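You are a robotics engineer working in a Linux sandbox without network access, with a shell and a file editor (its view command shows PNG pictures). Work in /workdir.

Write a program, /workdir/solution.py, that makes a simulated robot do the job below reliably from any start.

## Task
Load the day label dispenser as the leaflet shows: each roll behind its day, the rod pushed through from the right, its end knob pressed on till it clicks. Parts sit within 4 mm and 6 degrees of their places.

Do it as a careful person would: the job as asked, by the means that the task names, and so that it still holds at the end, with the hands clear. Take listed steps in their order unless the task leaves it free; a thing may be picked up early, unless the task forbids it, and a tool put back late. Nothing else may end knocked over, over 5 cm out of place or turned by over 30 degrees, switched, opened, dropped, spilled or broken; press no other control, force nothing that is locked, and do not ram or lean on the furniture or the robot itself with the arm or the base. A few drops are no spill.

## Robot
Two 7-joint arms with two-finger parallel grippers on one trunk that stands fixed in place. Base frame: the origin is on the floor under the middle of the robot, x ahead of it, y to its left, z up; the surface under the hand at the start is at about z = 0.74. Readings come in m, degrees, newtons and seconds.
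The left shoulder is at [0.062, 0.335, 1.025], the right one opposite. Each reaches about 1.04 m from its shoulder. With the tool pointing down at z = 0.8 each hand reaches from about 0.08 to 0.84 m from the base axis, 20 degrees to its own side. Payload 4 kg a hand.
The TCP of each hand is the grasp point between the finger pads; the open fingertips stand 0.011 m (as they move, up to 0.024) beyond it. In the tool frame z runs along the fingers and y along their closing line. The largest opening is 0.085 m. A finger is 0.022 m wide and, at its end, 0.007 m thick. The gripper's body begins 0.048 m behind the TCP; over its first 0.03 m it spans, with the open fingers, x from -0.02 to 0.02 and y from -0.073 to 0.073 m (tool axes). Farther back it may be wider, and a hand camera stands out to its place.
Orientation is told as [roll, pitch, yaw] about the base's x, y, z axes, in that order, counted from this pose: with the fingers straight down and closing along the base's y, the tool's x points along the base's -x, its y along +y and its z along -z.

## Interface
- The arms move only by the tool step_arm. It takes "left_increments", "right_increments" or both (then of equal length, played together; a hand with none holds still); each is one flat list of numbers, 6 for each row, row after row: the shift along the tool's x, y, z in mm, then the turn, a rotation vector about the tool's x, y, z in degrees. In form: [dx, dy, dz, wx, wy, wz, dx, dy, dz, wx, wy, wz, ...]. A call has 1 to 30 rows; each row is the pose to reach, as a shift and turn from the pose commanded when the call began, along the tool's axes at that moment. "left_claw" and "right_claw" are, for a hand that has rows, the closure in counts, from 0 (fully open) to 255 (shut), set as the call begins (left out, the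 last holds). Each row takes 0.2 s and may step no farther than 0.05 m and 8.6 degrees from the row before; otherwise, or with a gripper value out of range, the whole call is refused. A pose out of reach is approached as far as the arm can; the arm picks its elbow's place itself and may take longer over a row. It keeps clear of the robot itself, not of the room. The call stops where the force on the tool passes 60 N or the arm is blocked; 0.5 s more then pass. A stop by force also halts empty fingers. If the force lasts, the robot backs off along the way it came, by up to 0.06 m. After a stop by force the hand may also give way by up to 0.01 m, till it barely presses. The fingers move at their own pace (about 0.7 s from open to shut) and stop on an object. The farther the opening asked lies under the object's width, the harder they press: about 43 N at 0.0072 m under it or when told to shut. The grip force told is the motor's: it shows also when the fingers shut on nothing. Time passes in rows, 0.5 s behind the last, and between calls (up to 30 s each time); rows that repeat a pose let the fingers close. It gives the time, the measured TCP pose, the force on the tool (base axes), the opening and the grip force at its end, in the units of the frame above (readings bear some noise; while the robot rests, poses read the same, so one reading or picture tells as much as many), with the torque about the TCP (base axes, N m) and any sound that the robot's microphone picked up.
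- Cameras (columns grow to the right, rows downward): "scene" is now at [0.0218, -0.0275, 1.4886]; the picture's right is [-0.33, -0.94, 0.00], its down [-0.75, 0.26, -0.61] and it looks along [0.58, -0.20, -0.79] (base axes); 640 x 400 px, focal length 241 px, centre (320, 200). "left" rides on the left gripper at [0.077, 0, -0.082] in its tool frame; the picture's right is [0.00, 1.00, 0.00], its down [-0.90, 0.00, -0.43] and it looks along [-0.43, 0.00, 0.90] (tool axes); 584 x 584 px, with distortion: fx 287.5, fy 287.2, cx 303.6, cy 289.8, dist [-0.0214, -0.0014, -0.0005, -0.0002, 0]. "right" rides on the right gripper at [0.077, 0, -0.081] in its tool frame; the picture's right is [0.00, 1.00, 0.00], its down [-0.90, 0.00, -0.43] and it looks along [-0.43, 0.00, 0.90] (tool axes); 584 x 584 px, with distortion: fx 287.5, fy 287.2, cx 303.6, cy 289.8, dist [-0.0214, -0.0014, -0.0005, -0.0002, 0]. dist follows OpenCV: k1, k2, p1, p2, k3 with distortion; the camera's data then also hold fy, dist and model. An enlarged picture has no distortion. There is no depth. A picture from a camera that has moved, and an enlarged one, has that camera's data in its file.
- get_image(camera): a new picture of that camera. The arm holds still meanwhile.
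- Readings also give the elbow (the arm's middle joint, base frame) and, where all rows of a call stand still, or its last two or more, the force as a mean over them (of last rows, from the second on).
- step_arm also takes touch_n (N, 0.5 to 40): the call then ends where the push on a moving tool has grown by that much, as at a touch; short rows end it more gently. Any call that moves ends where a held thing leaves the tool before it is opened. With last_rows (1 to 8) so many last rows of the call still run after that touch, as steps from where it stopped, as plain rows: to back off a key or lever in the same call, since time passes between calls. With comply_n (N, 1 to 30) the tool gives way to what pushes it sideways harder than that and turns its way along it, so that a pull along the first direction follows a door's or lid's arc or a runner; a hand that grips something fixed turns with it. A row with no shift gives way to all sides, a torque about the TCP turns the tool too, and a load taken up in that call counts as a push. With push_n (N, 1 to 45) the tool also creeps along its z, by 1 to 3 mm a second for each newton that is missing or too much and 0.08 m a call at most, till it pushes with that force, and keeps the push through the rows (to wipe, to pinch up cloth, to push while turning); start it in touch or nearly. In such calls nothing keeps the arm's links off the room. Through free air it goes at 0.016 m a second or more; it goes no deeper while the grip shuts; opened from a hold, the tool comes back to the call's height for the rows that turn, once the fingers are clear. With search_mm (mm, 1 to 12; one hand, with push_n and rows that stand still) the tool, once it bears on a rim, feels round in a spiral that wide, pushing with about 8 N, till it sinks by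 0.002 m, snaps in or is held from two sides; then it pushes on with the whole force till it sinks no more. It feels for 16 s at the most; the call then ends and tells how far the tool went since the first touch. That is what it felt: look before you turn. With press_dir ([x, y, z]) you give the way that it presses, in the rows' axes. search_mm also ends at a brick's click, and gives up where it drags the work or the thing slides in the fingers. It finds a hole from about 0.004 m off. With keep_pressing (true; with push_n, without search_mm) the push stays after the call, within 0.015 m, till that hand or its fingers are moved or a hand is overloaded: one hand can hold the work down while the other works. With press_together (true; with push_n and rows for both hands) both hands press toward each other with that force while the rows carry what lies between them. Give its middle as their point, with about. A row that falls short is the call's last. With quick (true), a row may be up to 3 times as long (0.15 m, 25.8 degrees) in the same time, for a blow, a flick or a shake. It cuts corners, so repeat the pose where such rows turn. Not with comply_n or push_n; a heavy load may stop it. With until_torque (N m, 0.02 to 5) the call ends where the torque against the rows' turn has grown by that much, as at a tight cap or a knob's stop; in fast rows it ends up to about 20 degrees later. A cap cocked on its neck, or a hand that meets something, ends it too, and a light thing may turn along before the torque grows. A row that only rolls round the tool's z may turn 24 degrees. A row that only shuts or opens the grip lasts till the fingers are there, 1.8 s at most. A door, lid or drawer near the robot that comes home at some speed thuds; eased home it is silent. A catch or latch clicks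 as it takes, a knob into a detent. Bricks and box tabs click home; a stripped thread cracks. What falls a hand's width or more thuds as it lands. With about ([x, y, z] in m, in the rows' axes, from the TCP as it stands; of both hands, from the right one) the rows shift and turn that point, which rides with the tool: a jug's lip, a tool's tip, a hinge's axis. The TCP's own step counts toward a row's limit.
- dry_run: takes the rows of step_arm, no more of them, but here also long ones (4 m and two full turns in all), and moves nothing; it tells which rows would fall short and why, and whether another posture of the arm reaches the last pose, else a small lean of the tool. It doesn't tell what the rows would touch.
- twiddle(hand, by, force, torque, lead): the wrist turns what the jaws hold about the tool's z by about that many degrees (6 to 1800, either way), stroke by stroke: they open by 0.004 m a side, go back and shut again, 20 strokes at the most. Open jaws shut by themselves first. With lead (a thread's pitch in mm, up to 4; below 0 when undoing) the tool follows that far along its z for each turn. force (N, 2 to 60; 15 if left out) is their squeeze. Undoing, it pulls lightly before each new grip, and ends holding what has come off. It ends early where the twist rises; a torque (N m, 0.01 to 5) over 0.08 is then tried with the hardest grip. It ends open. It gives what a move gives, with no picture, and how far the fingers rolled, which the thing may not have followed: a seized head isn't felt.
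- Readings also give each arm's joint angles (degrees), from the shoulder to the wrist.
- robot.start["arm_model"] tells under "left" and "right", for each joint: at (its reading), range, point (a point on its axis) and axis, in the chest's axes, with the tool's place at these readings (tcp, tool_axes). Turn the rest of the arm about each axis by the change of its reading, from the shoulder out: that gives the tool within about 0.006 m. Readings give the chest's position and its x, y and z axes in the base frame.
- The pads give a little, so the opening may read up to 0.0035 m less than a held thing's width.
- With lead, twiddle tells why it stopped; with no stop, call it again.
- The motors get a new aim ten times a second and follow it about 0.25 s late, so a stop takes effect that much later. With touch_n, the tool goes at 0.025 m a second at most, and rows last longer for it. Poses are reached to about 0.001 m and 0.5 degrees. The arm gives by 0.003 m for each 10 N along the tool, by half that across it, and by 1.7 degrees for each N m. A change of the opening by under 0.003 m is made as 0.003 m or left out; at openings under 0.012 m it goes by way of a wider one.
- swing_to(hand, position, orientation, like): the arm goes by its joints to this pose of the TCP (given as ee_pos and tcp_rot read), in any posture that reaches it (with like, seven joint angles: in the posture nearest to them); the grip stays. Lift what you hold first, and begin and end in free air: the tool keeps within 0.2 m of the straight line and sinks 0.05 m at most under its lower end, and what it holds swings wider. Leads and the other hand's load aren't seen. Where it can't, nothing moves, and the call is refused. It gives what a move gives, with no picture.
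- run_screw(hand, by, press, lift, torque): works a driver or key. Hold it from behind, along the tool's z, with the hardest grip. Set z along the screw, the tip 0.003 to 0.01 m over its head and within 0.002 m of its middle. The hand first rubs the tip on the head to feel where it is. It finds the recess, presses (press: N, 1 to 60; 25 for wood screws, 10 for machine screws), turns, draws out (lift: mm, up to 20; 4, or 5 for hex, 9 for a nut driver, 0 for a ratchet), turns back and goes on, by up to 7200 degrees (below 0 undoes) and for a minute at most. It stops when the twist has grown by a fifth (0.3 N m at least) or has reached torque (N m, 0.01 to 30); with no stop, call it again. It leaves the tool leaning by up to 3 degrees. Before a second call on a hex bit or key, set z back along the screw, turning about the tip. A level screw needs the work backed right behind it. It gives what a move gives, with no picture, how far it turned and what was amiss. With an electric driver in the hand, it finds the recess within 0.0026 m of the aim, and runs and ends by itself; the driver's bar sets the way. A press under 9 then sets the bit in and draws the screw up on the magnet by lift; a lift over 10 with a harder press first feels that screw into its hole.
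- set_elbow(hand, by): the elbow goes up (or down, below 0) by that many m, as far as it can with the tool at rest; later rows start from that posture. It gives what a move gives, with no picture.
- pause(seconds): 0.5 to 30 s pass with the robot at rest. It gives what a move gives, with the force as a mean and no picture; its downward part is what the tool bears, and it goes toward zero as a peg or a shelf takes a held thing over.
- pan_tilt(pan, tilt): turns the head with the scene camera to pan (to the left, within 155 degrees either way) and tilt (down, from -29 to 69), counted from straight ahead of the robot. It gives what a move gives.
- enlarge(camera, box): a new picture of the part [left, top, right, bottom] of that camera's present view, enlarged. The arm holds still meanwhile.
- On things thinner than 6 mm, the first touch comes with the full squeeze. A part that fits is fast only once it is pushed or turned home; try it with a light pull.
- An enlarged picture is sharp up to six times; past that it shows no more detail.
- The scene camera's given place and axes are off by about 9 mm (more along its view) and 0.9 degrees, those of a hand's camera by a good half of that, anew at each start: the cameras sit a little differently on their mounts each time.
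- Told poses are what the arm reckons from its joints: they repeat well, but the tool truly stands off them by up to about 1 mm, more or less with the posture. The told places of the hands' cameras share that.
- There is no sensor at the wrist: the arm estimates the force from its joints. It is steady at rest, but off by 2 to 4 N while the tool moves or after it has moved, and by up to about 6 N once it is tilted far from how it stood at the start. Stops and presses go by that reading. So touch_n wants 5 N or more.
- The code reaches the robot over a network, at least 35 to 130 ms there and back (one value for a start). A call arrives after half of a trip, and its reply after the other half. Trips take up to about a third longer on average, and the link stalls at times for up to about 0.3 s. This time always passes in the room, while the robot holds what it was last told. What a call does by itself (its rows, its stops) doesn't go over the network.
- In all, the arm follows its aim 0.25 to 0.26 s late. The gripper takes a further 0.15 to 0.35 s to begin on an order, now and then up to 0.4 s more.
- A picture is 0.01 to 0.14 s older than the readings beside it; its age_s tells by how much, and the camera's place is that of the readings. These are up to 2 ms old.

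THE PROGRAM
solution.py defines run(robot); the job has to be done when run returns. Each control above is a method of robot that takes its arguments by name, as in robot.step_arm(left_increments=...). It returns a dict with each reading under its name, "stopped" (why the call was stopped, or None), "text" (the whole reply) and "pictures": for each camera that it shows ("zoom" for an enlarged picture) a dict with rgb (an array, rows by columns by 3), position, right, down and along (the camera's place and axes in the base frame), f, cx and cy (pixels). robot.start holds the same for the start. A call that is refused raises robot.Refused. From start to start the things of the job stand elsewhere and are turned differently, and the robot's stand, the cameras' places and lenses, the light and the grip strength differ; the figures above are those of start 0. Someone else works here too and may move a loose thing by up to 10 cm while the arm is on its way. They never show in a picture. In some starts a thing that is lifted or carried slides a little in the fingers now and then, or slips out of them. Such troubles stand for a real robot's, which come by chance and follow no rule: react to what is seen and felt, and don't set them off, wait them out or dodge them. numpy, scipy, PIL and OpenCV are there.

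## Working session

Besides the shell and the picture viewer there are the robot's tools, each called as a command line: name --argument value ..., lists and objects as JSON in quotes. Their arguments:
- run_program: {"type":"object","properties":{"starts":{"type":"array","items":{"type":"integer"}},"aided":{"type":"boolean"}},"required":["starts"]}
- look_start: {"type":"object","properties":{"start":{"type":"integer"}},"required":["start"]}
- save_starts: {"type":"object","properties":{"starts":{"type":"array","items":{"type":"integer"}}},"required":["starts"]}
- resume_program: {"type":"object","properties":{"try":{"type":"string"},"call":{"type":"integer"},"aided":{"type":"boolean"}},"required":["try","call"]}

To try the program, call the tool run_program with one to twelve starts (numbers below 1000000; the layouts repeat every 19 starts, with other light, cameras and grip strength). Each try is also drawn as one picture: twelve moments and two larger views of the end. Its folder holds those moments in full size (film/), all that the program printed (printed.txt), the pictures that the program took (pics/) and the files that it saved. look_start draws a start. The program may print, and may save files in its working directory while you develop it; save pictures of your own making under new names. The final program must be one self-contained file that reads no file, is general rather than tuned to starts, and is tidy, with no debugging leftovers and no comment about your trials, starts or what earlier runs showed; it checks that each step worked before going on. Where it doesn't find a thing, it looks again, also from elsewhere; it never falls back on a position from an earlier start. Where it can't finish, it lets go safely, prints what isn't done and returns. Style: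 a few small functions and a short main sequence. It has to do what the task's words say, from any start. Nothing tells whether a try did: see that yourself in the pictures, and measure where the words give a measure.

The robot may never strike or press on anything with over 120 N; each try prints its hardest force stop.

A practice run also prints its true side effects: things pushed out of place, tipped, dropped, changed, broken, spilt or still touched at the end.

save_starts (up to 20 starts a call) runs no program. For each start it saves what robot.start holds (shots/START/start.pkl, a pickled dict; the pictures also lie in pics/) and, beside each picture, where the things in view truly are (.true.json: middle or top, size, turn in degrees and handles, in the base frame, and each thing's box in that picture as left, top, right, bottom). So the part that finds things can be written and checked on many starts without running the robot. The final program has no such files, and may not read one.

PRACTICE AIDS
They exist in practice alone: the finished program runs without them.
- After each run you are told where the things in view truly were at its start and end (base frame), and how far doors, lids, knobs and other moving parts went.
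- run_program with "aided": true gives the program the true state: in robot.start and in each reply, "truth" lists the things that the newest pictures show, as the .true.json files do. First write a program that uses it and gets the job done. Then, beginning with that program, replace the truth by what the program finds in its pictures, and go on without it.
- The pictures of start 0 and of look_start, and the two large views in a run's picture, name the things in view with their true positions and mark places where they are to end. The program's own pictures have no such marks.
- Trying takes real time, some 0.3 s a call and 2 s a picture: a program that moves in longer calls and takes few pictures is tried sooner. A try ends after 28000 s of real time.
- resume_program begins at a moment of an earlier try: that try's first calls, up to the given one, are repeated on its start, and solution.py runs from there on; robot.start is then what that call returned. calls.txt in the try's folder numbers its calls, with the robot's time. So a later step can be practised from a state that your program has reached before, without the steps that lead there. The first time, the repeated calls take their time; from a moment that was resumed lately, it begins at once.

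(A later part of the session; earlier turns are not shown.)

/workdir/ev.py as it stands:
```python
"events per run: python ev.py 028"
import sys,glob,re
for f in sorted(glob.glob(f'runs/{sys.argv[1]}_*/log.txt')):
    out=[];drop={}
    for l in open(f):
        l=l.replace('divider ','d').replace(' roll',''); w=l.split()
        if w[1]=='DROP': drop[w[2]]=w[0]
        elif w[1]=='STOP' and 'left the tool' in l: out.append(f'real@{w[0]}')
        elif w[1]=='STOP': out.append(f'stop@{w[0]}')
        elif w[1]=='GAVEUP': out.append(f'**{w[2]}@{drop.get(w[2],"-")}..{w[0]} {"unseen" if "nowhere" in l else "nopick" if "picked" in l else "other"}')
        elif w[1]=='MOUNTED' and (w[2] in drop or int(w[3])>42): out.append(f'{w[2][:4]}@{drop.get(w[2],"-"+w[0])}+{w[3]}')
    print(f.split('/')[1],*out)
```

run_program --starts '[12,13,14,15,16,17]' --aided true

```text
start 12: the program ran to its end; ended at 595 s after 377 calls; force stops 0; side effects: none; picture: runs/029_start12/film.png
truly, at the start (base frame, m): label dispenser middle [0.73, 0.103, 0.768], turned -85.0 degrees; roll divider middle [0.629, -0.068, 0.786], turned -76.0 degrees; roll divider middle [0.639, -0.109, 0.786], turned -76.0 degrees; roll divider middle [0.649, -0.149, 0.786], turned -76.0 degrees; roll divider middle [0.659, -0.19, 0.786], turned -76.0 degrees; roll divider middle [0.669, -0.231, 0.786], turned -76.0 degrees; roll divider middle [0.679, -0.272, 0.786], turned -76.0 degrees; monday label roll middle [0.558, 0.227, 0.773], turned -88.0 degrees; tuesday label roll middle [0.562, 0.059, 0.773], turned -88.0 degrees; wednesday label roll middle [0.554, 0.395, 0.773], turned -89.0 degrees; thursday label roll middle [0.561, 0.115, 0.773], turned -89.0 degrees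; friday label roll middle [0.556, 0.339, 0.773], turned -88.0 degrees; saturday label roll middle [0.559, 0.171, 0.773], turned -88.0 degrees; sunday label roll middle [0.557, 0.283, 0.773], turned -89.0 degrees; dispenser rod middle [0.856, -0.035, 0.767], turned -170.0 degrees; end knob middle [0.851, 0.27, 0.76], turned -26.0 degrees
truly, at the end (base frame, m): label dispenser middle [0.73, 0.103, 0.768], turned -85.0 degrees; roll divider middle [0.733, 0.181, 0.788], turned -85.0 degrees; roll divider middle [0.746, 0.027, 0.788], turned -85.0 degrees; roll divider middle [0.735, 0.15, 0.788], turned -85.0 degrees; roll divider middle [0.738, 0.119, 0.788], turned -85.0 degrees; monday label roll middle [0.732, 0.196, 0.776], turned -175.0 degrees; tuesday label roll middle [0.735, 0.165, 0.776], turned -175.0 degrees; wednesday label roll middle [0.738, 0.135, 0.776], turned -175.0 degrees; thursday label roll middle [0.74, 0.103, 0.776], turned 5.0 degrees; friday label roll middle [0.744, 0.072, 0.776], turned 5.0 degrees; saturday label roll middle [0.747, 0.041, 0.776], turned 5.0 degrees; sunday label roll middle [0.75, 0.01, 0.776], turned 6.0 degrees; dispenser rod middle [0.74, 0.096, 0.777], turned 5.0 degrees; end knob middle [0.729, 0.23, 0.777], turned 5.0 degrees; roll rest middle [0.558, 0.227, 0.746], turned -89.0 degrees

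start 13: the program ran to its end; ended at 810 s after 539 calls; force stops 0; side effects: none; picture: runs/029_start13/film.png
truly, at the start (base frame, m): label dispenser middle [0.57, 0.064, 0.768], turned -84.0 degrees; roll divider middle [0.507, -0.105, 0.786], turned -92.0 degrees; roll divider middle [0.505, -0.147, 0.786], turned -92.0 degrees; roll divider middle [0.503, -0.189, 0.786], turned -92.0 degrees; roll divider middle [0.502, -0.231, 0.786], turned -92.0 degrees; roll divider middle [0.5, -0.273, 0.786], turned -92.0 degrees; roll divider middle [0.498, -0.315, 0.786], turned -92.0 degrees; monday label roll middle [0.4, 0.205, 0.773], turned -86.0 degrees; tuesday label roll middle [0.417, 0.038, 0.773], turned -86.0 degrees; wednesday label roll middle [0.382, 0.372, 0.773], turned -86.0 degrees; thursday label roll middle [0.411, 0.094, 0.773], turned -86.0 degrees; friday label roll middle [0.388, 0.317, 0.773], turned -86.0 degrees; saturday label roll middle [0.406, 0.15, 0.773], turned -86.0 degrees; sunday label roll middle [0.394, 0.261, 0.773], turned -86.0 degrees; dispenser rod middle [0.614, -0.224, 0.767], turned -167.0 degrees; end knob middle [0.509, 0.321, 0.76], turned 12.0 degrees
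truly, at the end (base frame, m): label dispenser middle [0.571, 0.063, 0.768], turned -77.0 degrees; roll divider middle [0.564, 0.141, 0.788], turned -77.0 degrees; roll divider middle [0.505, -0.144, 0.786], turned -92.0 degrees; roll divider middle [0.511, -0.151, 0.786], turned -90.0 degrees; roll divider middle [0.577, 0.081, 0.788], turned -77.0 degrees; roll divider middle [0.584, 0.051, 0.788], turned -77.0 degrees; roll divider middle [0.591, 0.02, 0.788], turned -77.0 degrees; monday label roll middle [0.4, 0.205, 0.773], turned -86.0 degrees; tuesday label roll middle [0.417, 0.038, 0.773], turned -86.0 degrees; wednesday label roll middle [0.382, 0.372, 0.773], turned -86.0 degrees; thursday label roll middle [0.411, 0.094, 0.773], turned -86.0 degrees; friday label roll middle [0.388, 0.317, 0.773], turned -86.0 degrees; saturday label roll middle [0.406, 0.15, 0.773], turned -86.0 degrees; sunday label roll middle [0.394, 0.261, 0.773], turned -86.0 degrees; dispenser rod middle [0.614, -0.224, 0.767], turned -167.0 degrees; end knob middle [0.509, 0.321, 0.76], turned 12.0 degrees
Stopped: the divider 6 is nowhere to be seen. Not in place: Monday roll, Tuesday roll, Wednesday roll, Thursday roll, Friday roll, Saturday roll, Sunday roll, rod, knob.

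start 14: the program ran to its end; ended at 2191 s after 1326 calls; force stops 0; side effects: none; picture: runs/029_start14/film.png
truly, at the start (base frame, m): label dispenser middle [0.683, 0.002, 0.768], turned -93.0 degrees; roll divider middle [0.503, -0.115, 0.786], turned -93.0 degrees; roll divider middle [0.501, -0.157, 0.786], turned -93.0 degrees; roll divider middle [0.499, -0.199, 0.786], turned -93.0 degrees; roll divider middle [0.497, -0.24, 0.786], turned -93.0 degrees; roll divider middle [0.495, -0.282, 0.786], turned -93.0 degrees; roll divider middle [0.493, -0.324, 0.786], turned -93.0 degrees; monday label roll middle [0.504, 0.217, 0.773], turned -89.0 degrees; tuesday label roll middle [0.515, 0.049, 0.773], turned -89.0 degrees; wednesday label roll middle [0.493, 0.384, 0.773], turned -90.0 degrees; thursday label roll middle [0.511, 0.105, 0.773], turned -90.0 degrees; friday label roll middle [0.496, 0.328, 0.773], turned -89.0 degrees; saturday label roll middle [0.508, 0.161, 0.773], turned -89.0 degrees; sunday label roll middle [0.5, 0.273, 0.773], turned -90.0 degrees; dispenser rod middle [0.723, -0.268, 0.767], turned 176.0 degrees; end knob middle [0.767, 0.171, 0.76], turned 19.0 degrees
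truly, at the end (base frame, m): label dispenser middle [0.617, 0.064, 0.768], turned -68.0 degrees; roll divider middle [0.596, 0.139, 0.788], turned -68.0 degrees; roll divider middle [0.608, 0.111, 0.788], turned -68.0 degrees; roll divider middle [0.621, 0.082, 0.788], turned -68.0 degrees; roll divider middle [0.631, 0.053, 0.788], turned -68.0 degrees; roll divider middle [0.643, 0.025, 0.788], turned -68.0 degrees; roll divider middle [0.658, -0.004, 0.798], turned -71.0 degrees; monday label roll middle [0.592, 0.154, 0.776], turned -158.0 degrees; tuesday label roll middle [0.603, 0.126, 0.776], turned -158.0 degrees; wednesday label roll middle [0.616, 0.097, 0.776], turned -158.0 degrees; thursday label roll middle [0.628, 0.069, 0.775], turned 22.0 degrees; friday label roll middle [0.64, 0.039, 0.775], turned -158.0 degrees; saturday label roll middle [0.65, 0.013, 0.775], turned -158.0 degrees; sunday label roll middle [0.663, -0.017, 0.776], turned 22.0 degrees; dispenser rod middle [0.724, -0.271, 0.771], turned 2.0 degrees; end knob middle [0.767, 0.171, 0.76], turned 19.0 degrees
Stopped: the rod doesn't go into its place. Not in place: knob.

start 15: the program ran to its end; ended at 1165 s after 652 calls; force stops 0; side effects: none; picture: runs/029_start15/film.png
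truly, at the start (base frame, m): label dispenser middle [0.63, 0.131, 0.768], turned -97.0 degrees; roll divider middle [0.537, -0.113, 0.786], turned -60.0 degrees; roll divider middle [0.558, -0.15, 0.786], turned -60.0 degrees; roll divider middle [0.578, -0.186, 0.786], turned -60.0 degrees; roll divider middle [0.599, -0.222, 0.786], turned -60.0 degrees; roll divider middle [0.62, -0.259, 0.786], turned -60.0 degrees; roll divider middle [0.641, -0.295, 0.786], turned -60.0 degrees; monday label roll middle [0.497, 0.216, 0.773], turned 0.0 degrees; tuesday label roll middle [0.49, 0.048, 0.773], turned 0.0 degrees; wednesday label roll middle [0.504, 0.384, 0.773], turned 0.0 degrees; thursday label roll middle [0.492, 0.104, 0.773], turned 0.0 degrees; friday label roll middle [0.502, 0.328, 0.773], turned 0.0 degrees; saturday label roll middle [0.495, 0.16, 0.773], turned 0.0 degrees; sunday label roll middle [0.5, 0.272, 0.773], turned 0.0 degrees; dispenser rod middle [0.733, -0.162, 0.767], turned -174.0 degrees; end knob middle [0.653, 0.303, 0.76], turned -20.0 degrees
truly, at the end (base frame, m): label dispenser middle [0.63, 0.131, 0.768], turned -97.0 degrees; roll divider middle [0.648, 0.207, 0.788], turned -97.0 degrees; roll divider middle [0.645, 0.176, 0.788], turned -97.0 degrees; roll divider middle [0.641, 0.146, 0.788], turned -97.0 degrees; roll divider middle [0.637, 0.115, 0.788], turned -97.0 degrees; roll divider middle [0.633, 0.084, 0.788], turned -97.0 degrees; roll divider middle [0.629, 0.055, 0.788], turned -97.0 degrees; monday label roll middle [0.651, 0.223, 0.776], turned 173.0 degrees; tuesday label roll middle [0.644, 0.191, 0.776], turned 173.0 degrees; wednesday label roll middle [0.643, 0.161, 0.776], turned 173.0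 degrees; thursday label roll middle [0.639, 0.131, 0.776], turned 173.0 degrees; friday label roll middle [0.634, 0.1, 0.776], turned 173.0 degrees; saturday label roll middle [0.633, 0.068, 0.776], turned -97.0 degrees; sunday label roll middle [0.628, 0.04, 0.818], turned -97.0 degrees; dispenser rod middle [0.638, 0.122, 0.777], turned 173.0 degrees; end knob middle [0.655, 0.255, 0.777], turned -7.0 degrees

start 16: the program ran to its end; ended at 1276 s after 751 calls; force stops 0; side effects: none; picture: runs/029_start16/film.png
truly, at the start (base frame, m): label dispenser middle [0.668, 0.119, 0.768], turned -65.0 degrees; roll divider middle [0.426, -0.046, 0.786], turned -87.0 degrees; roll divider middle [0.428, -0.088, 0.786], turned -87.0 degrees; roll divider middle [0.43, -0.13, 0.786], turned -87.0 degrees; roll divider middle [0.432, -0.172, 0.786], turned -87.0 degrees; roll divider middle [0.434, -0.214, 0.786], turned -87.0 degrees; roll divider middle [0.436, -0.256, 0.786], turned -87.0 degrees; monday label roll middle [0.5, 0.22, 0.773], turned -88.0 degrees; tuesday label roll middle [0.515, 0.053, 0.773], turned -88.0 degrees; wednesday label roll middle [0.485, 0.388, 0.773], turned -88.0 degrees; thursday label roll middle [0.51, 0.109, 0.773], turned -88.0 degrees; friday label roll middle [0.49, 0.332, 0.773], turned -88.0 degrees; saturday label roll middle [0.505, 0.164, 0.773], turned -88.0 degrees; sunday label roll middle [0.495, 0.276, 0.773], turned -88.0 degrees; dispenser rod middle [0.693, -0.201, 0.767], turned 165.0 degrees; end knob middle [0.698, 0.349, 0.76], turned -32.0 degrees
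truly, at the end (base frame, m): label dispenser middle [0.521, 0.35, 0.768], turned -45.0 degrees; roll divider middle [0.475, 0.413, 0.788], turned -46.0 degrees; roll divider middle [0.496, 0.391, 0.788], turned -45.0 degrees; roll divider middle [0.518, 0.368, 0.788], turned -45.0 degrees; roll divider middle [0.539, 0.345, 0.788], turned -45.0 degrees; roll divider middle [0.561, 0.324, 0.788], turned -45.0 degrees; roll divider middle [0.583, 0.302, 0.788], turned -45.0 degrees; monday label roll middle [0.463, 0.424, 0.776], turned 45.0 degrees; tuesday label roll middle [0.486, 0.401, 0.776], turned 44.0 degrees; wednesday label roll middle [0.368, 0.382, 0.774], turned 22.0 degrees; thursday label roll middle [0.527, 0.357, 0.776], turned 45.0 degrees; friday label roll middle [0.549, 0.334, 0.776], turned 45.0 degrees; saturday label roll middle [0.573, 0.313, 0.776], turned 45.0 degrees; sunday label roll middle [0.594, 0.29, 0.776], turned 46.0 degrees; dispenser rod middle [0.533, 0.351, 0.777], turned -135.0 degrees; end knob middle [0.439, 0.447, 0.777], turned 45.0 degrees

start 17: the program ran to its end; ended at 1086 s after 676 calls; force stops 0; side effects: none; picture: runs/029_start17/film.png
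truly, at the start (base frame, m): label dispenser middle [0.5, 0.069, 0.768], turned -90.0 degrees; roll divider middle [0.4, -0.195, 0.786], turned -88.0 degrees; roll divider middle [0.401, -0.237, 0.786], turned -88.0 degrees; roll divider middle [0.403, -0.279, 0.786], turned -88.0 degrees; roll divider middle [0.404, -0.321, 0.786], turned -88.0 degrees; roll divider middle [0.405, -0.363, 0.786], turned -88.0 degrees; roll divider middle [0.407, -0.405, 0.786], turned -88.0 degrees; monday label roll middle [0.349, 0.198, 0.773], turned -88.0 degrees; tuesday label roll middle [0.358, 0.031, 0.773], turned -88.0 degrees; wednesday label roll middle [0.34, 0.366, 0.773], turned -89.0 degrees; thursday label roll middle [0.355, 0.087, 0.773], turned -89.0 degrees; friday label roll middle [0.343, 0.31, 0.773], turned -88.0 degrees; saturday label roll middle [0.352, 0.143, 0.773], turned -88.0 degrees; sunday label roll middle [0.346, 0.254, 0.773], turned -90.0 degrees; dispenser rod middle [0.516, -0.272, 0.767], turned -164.0 degrees; end knob middle [0.667, 0.21, 0.76], turned -34.0 degrees
truly, at the end (base frame, m): label dispenser middle [0.498, 0.07, 0.768], turned -85.0 degrees; roll divider middle [0.501, 0.148, 0.788], turned -86.0 degrees; roll divider middle [0.505, 0.118, 0.788], turned -85.0 degrees; roll divider middle [0.507, 0.086, 0.788], turned -85.0 degrees; roll divider middle [0.509, 0.056, 0.788], turned -85.0 degrees; roll divider middle [0.512, 0.025, 0.788], turned -86.0 degrees; roll divider middle [0.514, -0.006, 0.788], turned -85.0 degrees; monday label roll middle [0.498, 0.164, 0.776], turned 5.0 degrees; tuesday label roll middle [0.5, 0.132, 0.776], turned 6.0 degrees; wednesday label roll middle [0.505, 0.101, 0.776], turned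 5.0 degrees; thursday label roll middle [0.508, 0.071, 0.776], turned -176.0 degrees; friday label roll middle [0.51, 0.04, 0.776], turned 4.0 degrees; saturday label roll middle [0.513, 0.008, 0.776], turned 4.0 degrees; sunday label roll middle [0.514, -0.022, 0.776], turned 4.0 degrees; dispenser rod middle [0.509, 0.051, 0.777], turned -175.0 degrees; end knob middle [0.456, 0.299, 0.752], turned -90.0 degrees
```

```bash
cd /workdir; python ev.py 029
```

```text
029_start12 d5@158+13 Wedn@232+13
029_start13 **d2@138..302 unseen **d6@-..538 unseen
029_start14 d4@204+55 d5@259+14 **d6@272..714 nopick Thur@787+50 **rod@-..1324 other
029_start15 Mond@207+14 Thur@260+13 Satu@293+13 **Sunday@306..594 unseen
029_start16 d4@153+62 d5@215+235 Tues@506+41 **Wednesday@-..572 unseen Thur@584+52
029_start17 **knob@407..675 other
```

```bash
cd /workdir; ls; ls dev; wc -l dev/*.py; cat mk.sh; cat dev/core.py
```

```text
__pycache__
cal4.pkl
cal4b.pkl
col.py
dev
dv.py
e1.py
e10.py
e11.py
e2.py
e3.py
e4.py
e5.py
e6.py
e7.py
e8.py
e9.py
ed.py
ev.py
g0.py
g1.py
g2.py
g3.py
jumps.py
lane.py
lay.py
ld.py
lg.py
lib0.py
m1.py
m2.py
m3.py
mk.sh
mont.py
old
pic.py
pics
reach.py
runs
rv.py
shots
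solution.py
sp.py
start0
t.py
t1.py
t10.py
t11.py
t12.py
t13.py
t14.py
t15.py
t16.py
t17.py
t18.py
t2.py
t3.py
t4.py
t5.py
t6.py
t7.py
t8.py
t9.py
tab.py
top.py
tr.py
core.py
dbg.py
drop.py
hand.py
job.py
job0.py
t.py
vis.py
   80 dev/core.py
   89 dev/dbg.py
   45 dev/drop.py
  266 dev/hand.py
  566 dev/job.py
  150 dev/job0.py
   12 dev/t.py
  379 dev/vis.py
 1587 total
cd /workdir; cat dev/core.py dev/vis.py dev/hand.py dev/job.py dev/dbg.py $1 > solution.py; python -m py_compile solution.py && wc -l solution.py
"""Loads the day label dispenser: dividers, rolls, rod, end knob.

Lengths are in mm, angles in degrees, poses are 4 x 4 matrices. The dispenser's frame lies on the table under the middle
of the rod, with x away from the day strip and y toward Monday. Every round part has its axis along its own y.
"""
from contextlib import suppress
from copy import copy
from dataclasses import dataclass, replace
from itertools import product

import cv2
import numpy as np
from numpy.linalg import inv, norm
from scipy.ndimage import gaussian_filter1d, map_coordinates
from scipy.optimize import least_squares
from scipy.spatial import ConvexHull
from scipy.spatial.transform import Rotation

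TABLE = 740.0
DOWN = np.diag([-1.0, 1.0, -1.0, 1.0])
LEVEL, FREE = (6, 6, 0.5, 0, 0, 8), (8, 8, 8, 12, 12, 12)


class Unfinished(Exception):
    """The job can't go on."""


class Slipped(Exception):
    """A part has left the fingers."""


# ---------------------------------------------------------------- poses

def shift(x=0.0, y=0.0, z=0.0):
    T = np.eye(4)
    T[:3, 3] = x, y, z
    return T


def turn(x=0.0, y=0.0, z=0.0):
    T = np.eye(4)
    T[:3, :3] = Rotation.from_rotvec([x, y, z], degrees=True).as_matrix()
    return T


def twist(v):
    return shift(*v[:3]) @ turn(*v[3:6])


def untwist(T):
    return np.r_[T[:3, 3], Rotation.from_matrix(T[:3, :3]).as_rotvec(degrees=True)]


def apply(T, points):
    return np.asarray(points, float) @ T[:3, :3].T + T[:3, 3]


def heading(T):
    return np.degrees(np.arctan2(-T[0, 1], T[1, 1]))


def apart(A, B):
    return norm(A[:3, 3] - B[:3, 3])


def unit(v):
    return v / norm(v)


def between(a, b):
    return np.degrees(np.arccos(np.clip(unit(a) @ unit(b), -1, 1)))


def forward(T):
    return T if abs(heading(T)) < 90 else T @ turn(z=180)


def upright(T):
    """T rolled about its y till its z is uppermost."""
    return T @ turn(y=np.degrees(np.arctan2(T[2, 0], T[2, 2])))
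```

```bash
cd /workdir; cat dev/vis.py
```

```text
# ---------------------------------------------------------------- shapes

def box(xs, ys, zs):
    return np.array(list(product(xs, ys, zs)), float)


def lathe(*rings):
    """A body that is round about y, from the (y, radius) of its rings."""
    return np.array([[r * np.cos(a), y, r * np.sin(a)] for y, r in rings for a in np.arange(24) * np.pi / 12])


def bay(i):
    return (3 - i) * 31.0


def tips(width):
    """How far the fingertips stand beyond the TCP."""
    return np.interp(width, [0, 25, 52, 69, 85], [24.2, 23.9, 20.8, 16.6, 11])


def gripper(width):
    """The fingers and the body as convex pieces in the tool's frame."""
    tip, y = tips(width), width / 2
    joint = box((-15, 15), (y + 1, y + 20), [tip - 40])
    side = [np.r_[joint, box((-12, 12), (y - 1, y + 9), [tip + 1])], np.r_[joint, box((-21, 21), (12, 76), [-75])]]
    return side + [body * [1, -1, 1] for body in side] + [box((-38, 38), (-45, 45), (-78, -68))]


def overlap(points, hulls):
    """How deep the points reach into any of the convex hulls."""
    return max(-(points @ hull.equations[:, :3].T + hull.equations[:, 3]).max(1).min() for hull in hulls)


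def filled(bodies):
    return np.concatenate([(body[:, None] * t + body * (1 - t)).reshape(-1, 3) for body in bodies for t in (0.25, 0.5)])


def has_room(T, grip, hulls):
    """Whether the gripper with its camera is clear of the hulls on its way to T, and when it shuts there."""
    ways = [(grip.width, 0)] + [(grip.gape, back) for back in (0, 15, 30, 50)]
    return all(overlap(apply(T @ shift(z=-back), filled(gripper(width) + [CAMERA])), hulls) < 1.1 for width, back in ways)


DAYS = {"Monday": (220, 1.1), "Tuesday": (48, 1.35), "Wednesday": (1, 1.15), "Thursday": (21, 0.62),
        "Friday": (133, 0.85), "Saturday": (25, 1.35), "Sunday": None}
CAMERA = box((50, 100), (-24, 24), (-110, -70))
STRIP = [box((-60.6, -41.4), (bay(i) - 13.9, bay(i) + 13.9), [10.4]) for i in range(7)]
STRIP_CORNERS = box((-63, -39), (-112, 112), [10.4])
TUB = box((-38, 38), (-113, 113), (10, 33))
DISPENSER = [box((-67, 46), (-115, 115), (0, 12)), box((-39, 39), (-115, 115), (0, 60))]
LABELS = [box((-63, -37), (-112, 112), [10.4]), box([-37], (-112, 112), (10, 31))]
CASE = [box((-65, 44), (-113, 113), (0, 10))] + [body * [side, side, 1] for side in (-1, 1) for body in
                                                 (box((28, 37), (-113, 113), (0, 31.5)), box((-37, 37), (107, 113), (0, 56)))]
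TABLE_TOP = box((0, 1500), (-1000, 1000), (TABLE - 100, TABLE - 2))
DIVIDER = [np.r_[box((-32.5, 32.5), (-1.5, 1.5), (-66, -8)), box((-13, 13), (-1.5, 1.5), [10])]]
DIVIDER_EDGE = [np.r_[box([32.5], (-1.5, 1.5), (-66, -8)), box([19], (-1.5, 1.5), [4.5])]]
HOLE = np.array([0, 0, -38.0])
ROLL = [lathe((-12, 25.8), (12, 25.8))]
KNOB = [lathe((-13, 12), (11, 12), (13, 10))]
ROD = [lathe((-13, 9.5), (-11, 11.5), (13, 11.5)), lathe((13, 5), (252, 5), (253, 4))]
BUSH = [lathe((0, 12))]
STAND = box((-39, 39), (-25, 25), (-74, -52))
RACK = box((-33, 33), (-32, 32), (-33.5, -19))
ROD_REST = box((-18, 18), (20, 227), (-27, -12))
KNOB_REST = box((-16, 16), (-20, 20), (-20, -10))


# ---------------------------------------------------------------- pictures

class View:
    def __init__(self, picture, mount=np.eye(4)):
        self.told = shift(*1000 * picture["position"])
        axes = np.stack([picture["right"], picture["down"], picture["along"]], 1)
        self.told[:3, :3] = Rotation.from_matrix(axes).as_matrix()
        self.pose = self.told @ mount
        self.f = np.array([picture["f"], picture.get("fy", picture["f"])])
        self.centre = np.array([picture["cx"], picture["cy"]]) - 0.5
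        self.dist = np.array(picture.get("dist", np.zeros(5)), float)
        self.rgb = picture["rgb"].astype(np.float32)
        self.size = np.array(self.rgb.shape[1::-1])
        self.free = np.ones(self.rgb.shape[:2], np.uint8)

    def __iter__(self):
        """One view may stand where several are taken."""
        yield self

    def project(self, points, pose=None):
        q = apply(inv(self.pose if pose is None else pose), points)
        x, y = np.moveaxis(np.clip(q[..., :2] / np.maximum(q[..., 2:], 1.0), -2.5, 2.5), -1, 0)
        k1, k2, p1, p2, _ = self.dist
        r = x * x + y * y
        s = 1 + r * (k1 + r * k2)
        bent = [x * s + 2 * p1 * x * y + p2 * (r + 2 * x * x), y * s + p1 * (r + 2 * y * y) + 2 * p2 * x * y]
        return self.centre + self.f * np.stack(bent, -1)

    def without(self, bodies, T=np.eye(4)):
        """This view with all that lies behind the convex bodies left out."""
        view = copy(self)
        view.free = self.free.copy()
        for body in bodies:
            cv2.fillConvexPoly(view.free, cv2.convexHull(self.project(apply(T, body)).round().astype(np.int32)), 0)
        return view

    def shows(self, uv):
        return cv2.remap(self.free, np.atleast_3d(uv).reshape(len(uv), -1, 2).astype(np.float32), None, cv2.INTER_NEAREST).reshape(uv.shape[:-1]) > 0

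    def sample(self, uv):
        return cv2.remap(self.rgb, uv.astype(np.float32), None, cv2.INTER_LINEAR, borderMode=cv2.BORDER_REPLICATE)


def outline(view, body, T):
    """Points round a convex body's silhouette, with the outward normals that it has there in the picture."""
    uv = view.project(apply(T, body))
    a = cv2.convexHull(uv.astype(np.float32), returnPoints=False)[:, 0]
    b = np.roll(a, -1)
    length = norm(uv[b] - uv[a], axis=1)
    counts = np.where(length > 8, np.maximum(length * np.ptp(body, axis=0).max() ** 0.5 * 8 / length.sum(), 3), 1).astype(int)
    side = np.repeat(np.arange(len(a)), counts)
    t = np.concatenate([(np.arange(n) + 1) / (n + 1) for n in counts])[:, None]
    normal = (uv[b] - uv[a])[:, ::-1] * [1, -1] / (length[:, None] + 1e-9)
    return body[a[side]] * (1 - t) + body[b[side]] * t, normal[side]


def match(view, bodies, T, reach, sign):
    """For each point of the outline the nearest strong edge within reach; sign is 1 for bodies darker than their surround."""
    points, normal = (np.concatenate(part) for part in zip(*(outline(view, body, T) for body in bodies)))
    uv = view.project(apply(T, points))
    seen = view.shows(uv)
    points, uv, normal = points[seen], uv[seen], normal[seen]
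    scale = view.f[0] / np.maximum(apply(inv(view.pose) @ T, points)[:, 2], 20)
    if not len(points):
        return points, uv, normal, scale, scale
    span = np.maximum(reach * scale, 1.5)
    steps = np.arange(-np.ceil(span.max()) - 3, np.ceil(span.max()) + 3.1, 0.5)
    line = uv[:, None] + steps[:, None] * normal[:, None]
    profile = sum(view.sample(line + k * normal[:, None, ::-1] * [1, -1]) for k in (-1.5, 0, 1.5)) / 3
    slope = 2 * gaussian_filter1d(profile, 1.6, axis=1, order=1) / (profile.mean((1, 2), keepdims=True) + 20)
    strength = (slope * sign).max(2) if sign else norm(slope, axis=2)
    crest = (strength >= np.roll(strength, 1, 1)) & (strength > np.roll(strength, -1, 1)) & (np.abs(steps) <= span[:, None])
    merit = crest * np.clip(strength - 0.015, 0, 0.25) ** 0.5 * np.exp(-(steps / span[:, None]) ** 2)
    k = merit.argmax(1).clip(1, len(steps) - 2)
    a, b, c = (strength[np.arange(len(k)), k + d] for d in (-1, 0, 1))
    offset = steps[k] + 0.25 * np.clip((a - c) / (a - 2 * b + c - 1e-9), -2, 2)
    return points, uv + offset[:, None] * normal, normal, scale, merit.max(1)


def fit(views, bodies, T, slack, reaches=(4, 2.5, 1.5, 1), sign=0):
    """The pose near T at which the bodies' outline lies on the pictures' edges, and the share of the outline that does."""
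    slack = np.r_[slack, 0.3]
    free, start, v = np.flatnonzero(slack), T, np.zeros(7)

    def misses(view, points, uv, normal, scale, merit):
        pixels = ((view.project(apply(start @ twist(v), points)) - uv) * normal).sum(1) + v[6]
        return np.where(merit > 0, pixels / np.maximum(scale, 1.5), 99)

    def cost(values):
        v[free] = values
        e = np.concatenate([misses(*edge) for edge in edges]) / (0.25 * reach)
        return np.r_[np.sign(e) * np.sqrt(np.log1p(e * e)), values / slack[free]]

    for reach in reaches:
        edges = [(view, *match(view, bodies, T, reach, sign)) for view in views]
        v[free] = least_squares(cost, v[free], method="lm", xtol=1e-3, ftol=1e-5).x
        T = start @ twist(v)
    miss = np.concatenate([misses(*edge) for edge in edges])
    return T, (np.abs(miss) < 0.5).sum() / max(len(miss), 25)


def best(fits):
    return max(fits, key=lambda found: found[1], default=(None, 0))


def contrast(views, bodies, T, reach, sign):
    merit = np.concatenate([match(view, bodies, T, reach, sign)[4] for view in views])
    return merit.sum() / max(len(merit), 25)


def best_fit(views, bodies, guesses, slack, sign=0):
    starts = sorted(guesses, key=lambda T: -contrast(views, bodies, T, 3, sign))[:3]
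    fits = (fit(views, bodies, T, slack, sign=sign) for T in starts)
    return max(fits, key=lambda found: found[1] + contrast(views, bodies, found[0], 1, sign))


GRID = np.stack(np.meshgrid(np.arange(200.0, 1000, 2.5), np.arange(-720.0, 720, 2.5), indexing="ij"), -1)


def white(pixels):
    grey = pixels.mean(1)
    return np.median(pixels[grey >= np.median(grey)], 0)


def plan(view, height):
    """The picture of the table top laid flat at that height, in colours relative to the table's."""
    uv = view.project(np.dstack([GRID, np.full(GRID.shape[:2], TABLE + height)]))
    rgb, seen = view.sample(uv), view.shows(uv)
    rgb /= white(rgb[seen])
    soft = cv2.blur(rgb, (5, 5))
    bare = seen & (np.ptp(soft, axis=2) < 0.07 * soft.mean(2)) & (soft.mean(2) > 0.7)
    patches = cv2.findContours(bare.astype(np.uint8), cv2.RETR_EXTERNAL, cv2.CHAIN_APPROX_SIMPLE)[0]
    top = np.zeros(seen.shape, np.uint8)
    for contour in sorted(patches, key=cv2.contourArea)[-1:]:
        cv2.fillConvexPoly(top, cv2.convexHull(contour), 1)
    return np.where((seen & (top > 0))[..., None], rgb, 1.0).astype(np.float32)


def likeness(rgb, colour):
    """How much each pixel has the colour, given as hue and brightness; None stands for black."""
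    hue, sat, val = np.moveaxis(cv2.cvtColor(rgb, cv2.COLOR_RGB2HSV), -1, 0)
    if colour is None:
        return np.clip((0.55 - val) / 0.2, 0, 1) * np.clip((0.4 - sat) / 0.15, 0, 1)
    off = (hue - colour[0] + 180) % 360 - 180
    return np.exp(-(off / 14) ** 2 - (np.log((val + 0.01) / colour[1]) / 0.55) ** 2) * np.clip((sat - 0.25) / 0.2, 0, 1)


def tinted(view, colour):
    """The view with each pixel as bright as it is like the colour, and with print filled in."""
    like = likeness(view.rgb / white(view.rgb[view.free > 0]), colour)
    view = copy(view)
    view.rgb = np.dstack([200 * cv2.morphologyEx(np.minimum(like, 0.4), cv2.MORPH_CLOSE, np.ones((15, 15)))] * 3)
    return view


def peaks(maps, spots, yaws, count, gap=5):
    """The poses at which each spot lies highest on its map."""
    top, top_yaw = np.full(GRID.shape[:2], -9.0), np.zeros(GRID.shape[:2])
    for yaw in yaws:
        total = sum(cv2.warpAffine(image, np.array([[1, 0, -y], [0, 1, -x]]), image.shape[::-1])
                    for image, (x, y, _) in zip(maps, apply(turn(z=yaw), spots) / 2.5))
        top_yaw[total > top] = yaw
        top = np.maximum(top, total)
    found, highest = [], top.max()
    while len(found) < count and top.max() > 0.3 * highest:
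        i, j = np.unravel_index(top.argmax(), top.shape)
        found.append(shift(*GRID[i, j], TABLE) @ turn(z=top_yaw[i, j]))
        cv2.circle(top, (int(j), int(i)), gap, -9, -1)
    return found


def fit_strip(view, T, slack=(5, 5, 1, 0, 0, 3)):
    view = view.without([TUB], T)
    guesses = sorted((T @ shift(x, y) for x in range(-9, 10, 3) for y in (-4, 0, 4)), key=lambda G: -contrast(view, STRIP, G, 3, 1))
    return best(fit(view, STRIP, G, slack, (5, 3, 2, 1), 1) for G in guesses[:3])


def find_dispenser(view, slack=(10, 10, 5, 1, 1, 5)):
    rgb = plan(view, 10)
    maps = [cv2.blur(likeness(rgb, colour), (11, 11)) for colour in DAYS.values()]
    return best(fit_strip(view, T @ shift(51), slack) for T in peaks(maps, [[0, bay(i), 0] for i in range(7)], range(0, 360, 3), 4))


def find_patches(like, width):
    """The places of that width that stand higher on the map than all around them."""
    n = round(width / 2.5)
    like = cv2.GaussianBlur(like, (0, 0), n / 4)
    return peaks([like - cv2.dilate(like, cv2.circle(np.zeros((2 * n + 1, 2 * n + 1), np.uint8), (n, n), n, 1))], [[0, 0, 0]], [0], 6, n)


def cover(like, eye, body, poses):
    """For each pose, how much higher the map of the table lies just inside the body's shadow than just outside."""
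    rays = body @ poses[:, :3, :3].transpose(0, 2, 1) + poses[:, None, :3, 3] - eye
    cast = (eye[:2] + rays[..., :2] * (TABLE - eye[2]) / rays[..., 2:] - GRID[0, 0]) / 2.5
    rim = np.take_along_axis(cast, (cast @ lathe((0, 1)).T[::2]).argmax(1)[..., None], 1)
    side = np.roll(rim, -1, 1) - rim
    length = norm(side, axis=2) + 1e-6
    out = 1.5 * side[..., ::-1] * [1, -1] / length[..., None]
    step = sum(-sign * map_coordinates(like, (rim + t * side + sign * out).T, order=1).T for t in (0.17, 0.5, 0.83) for sign in (-1, 1))
    return (step * length).sum(1) / (length.sum(1) + 20)


def tumble(like, eye, spot, body, mark):
    """Likely poses of a body that may lie any way up, with its mark on the ray from the eye to the spot."""
    dice = np.random.default_rng(0)
    poses = np.tile(np.eye(4), (4000, 1, 1))
    poses[:, :3, :3] = turns = Rotation.random(4000, dice).as_matrix()
    heights = dice.uniform(-60, 60, 4000).clip(0) - ((body - mark) @ turns[:, 2].T).min(0)
    poses[:, :3, 3] = spot + (eye - spot) * heights[:, None] / (eye[2] - TABLE) - turns @ mark
    poses = poses[cover(like, eye, body, poses).argsort()[-30:]]
    for size in (1, 0.7, 0.4):
        nudges = np.array([twist(v) for v in dice.normal(0, size, (60, 6)) * [3, 3, 3, 7, 7, 7]] + [np.eye(4)])
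        tried = poses[:, None] @ shift(*mark) @ nudges @ shift(*-mark)
        scores = cover(like, eye, body, tried.reshape(-1, 4, 4)).reshape(30, -1)
        poses = tried[np.arange(30), scores.argmax(1)]
    return poses[scores.max(1).argsort()[:-13:-1]]


def find_strays(view, part):
    """Yields likely poses for each place that looks like the part; a divider shows by the dark hole in its bright face."""
    rgb, eye = plan(view, 0), view.pose[:3, 3]
    if part.bodies is DIVIDER:
        for T in find_patches(-rgb.min(2), 15):
            face = np.median(rgb[np.abs(norm(GRID - T[:2, 3], axis=2) - 15) < 2], 0)
            yield tumble(np.exp(-(norm(rgb / face - 1, axis=2) / 0.25) ** 2), eye, T[:3, 3], DIVIDER[0], HOLE)
    else:
        like = likeness(rgb, part.colour)
        for T in find_patches(like, 1.1 * part.width):
            yield tumble(like, eye, T[:3, 3], part.bodies[0], np.zeros(3))


def find_stand(view):
    dark = likeness(plan(view, 8), None)
    bar = cv2.blur(dark, (25, 25)) - cv2.blur(dark, (51, 51))
    return peaks([bar] * 7, [[0, y, 0] for y in range(-105, 106, 35)], range(-90, 90, 3), 1)


def colour_at(view, T):
    """The day's colour that prevails on the roll at T."""
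    near = norm(GRID - T[:2, 3], axis=2) < 20
    rgb = plan(view, T[2, 3] - TABLE + 12)[near][None]
    return max(DAYS.values(), key=lambda colour: likeness(rgb, colour).sum())


def fit_held_divider(view, T):
    """The camera sees a held divider edge-on: its sides, and its outermost corner against the dark dispenser."""
    T, support = fit(view, DIVIDER_EDGE, T, (0, 1, 0, 0.5, 0, 0), sign=-1)
    corner = -66 if apply(inv(T), view.pose[:3, 3])[0] > 32.5 else -8
    slides = np.arange(-15, 15, 0.1)
    level = view.sample(view.project(apply(T, box(32.3 + slides, [0], [corner])))[None])[0].mean(1)
    return T @ shift(slides[gaussian_filter1d(level, 2, order=1).argmin()]), support


def facing(view, T):
    """The cosine of the angle between a part's y and the way to the camera."""
    return unit(apply(inv(T), view.pose[:3, 3]))[1]


def details(view, part, T):
    """A part's bodies with the rims of the face that it turns to the camera."""
    cosine = facing(view, T)
    if part.bodies is ROLL and abs(cosine) > 0.2:
        return ROLL + [lathe((12 * np.sign(cosine), radius)) for radius in (25.8, 14)]
    if part.bodies is KNOB and abs(cosine) > 0.2:
        return KNOB + ([lathe((11, 12)), lathe((13, 10))] if cosine > 0 else [lathe((-13, 12)), lathe((-13, 5.3))])
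    if part.bodies is DIVIDER and abs(cosine) > 0.4:
        return DIVIDER + [lathe((1.5 * np.sign(cosine), 6.5)) + HOLE]
    return part.bodies


def measure(views, part, guesses, slack):
    """The best fit of a part. A divider counts only with a bright and even face; one that stands is brighter than its surround."""
    view, standing = next(iter(views)), part.bodies is DIVIDER and not all(slack)
    T, support = best_fit(views, DIVIDER if standing else details(view, part, guesses[0]), guesses, slack, -standing)
    if part.bodies is DIVIDER:
        face = view.sample(view.project(apply(T, box((-25, -13, 13, 25), [0], (-55, -40, -27, -14))))[None])[0]
        even = abs(facing(view, T)) < 0.4 or np.median(norm(face / np.median(face, 0) - 1, axis=1)) < 0.35
        support *= even and np.median(face) > 0.48 * np.percentile(view.rgb, 80)
    return T, support


def printed(view, T):
    """Whether the top of a roll at T shows print."""
    arc = np.radians(np.arange(-45, 45, 2.0))
    lines = np.array([[[25.8 * np.sin(a), y, 25.8 * np.cos(a)] for a in arc] for y in (-2, 0, 2)])
    rgb = view.sample(view.project(apply(T, lines)))
    steps = np.abs(rgb[:, 2:] - rgb[:, :-2]).max(2)
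    return np.percentile(steps, 92) > 0.5 * rgb.mean()


def measure_tinted(views, part, guesses):
    """Fits a round part to its colour first, then to the pictures' edges with either end forward."""
    T, share = best_fit([tinted(view, part.colour) for view in views], part.bodies, guesses, FREE, -1)
    T, support = best(fit(views, details(views[0], part, G), G, (1, 1, 1, 3, 3, 3), (1.5, 1)) for G in (T, T @ turn(z=180)))
    return T, (share + support) / 2


def measure_fallen(views, part, T, ray):
    """Searches ever more widely round a pose that was seen along the ray."""
    dice, fits = np.random.default_rng(0), []
    for spread in (0.4, 1, 2, 3, 4, 1):
        middle = part.corners(T).mean(0)
        nudges = dice.normal(0, spread, (100, 7)) * [1, 1, 1, 8, 8, 6, 6]
        guesses = [shift(*middle + v[6] * ray) @ twist(v) @ shift(*-middle) @ T for v in nudges]
        guesses = [shift(z=max(TABLE - part.corners(G)[:, 2].min(), 0)) @ G for G in guesses]
        fits.append(measure(views, part, guesses, FREE) if part.bodies is DIVIDER else measure_tinted(views, part, guesses))
        T, support = best(fits)
        if support > 0.9:
            break
    return T, support
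```

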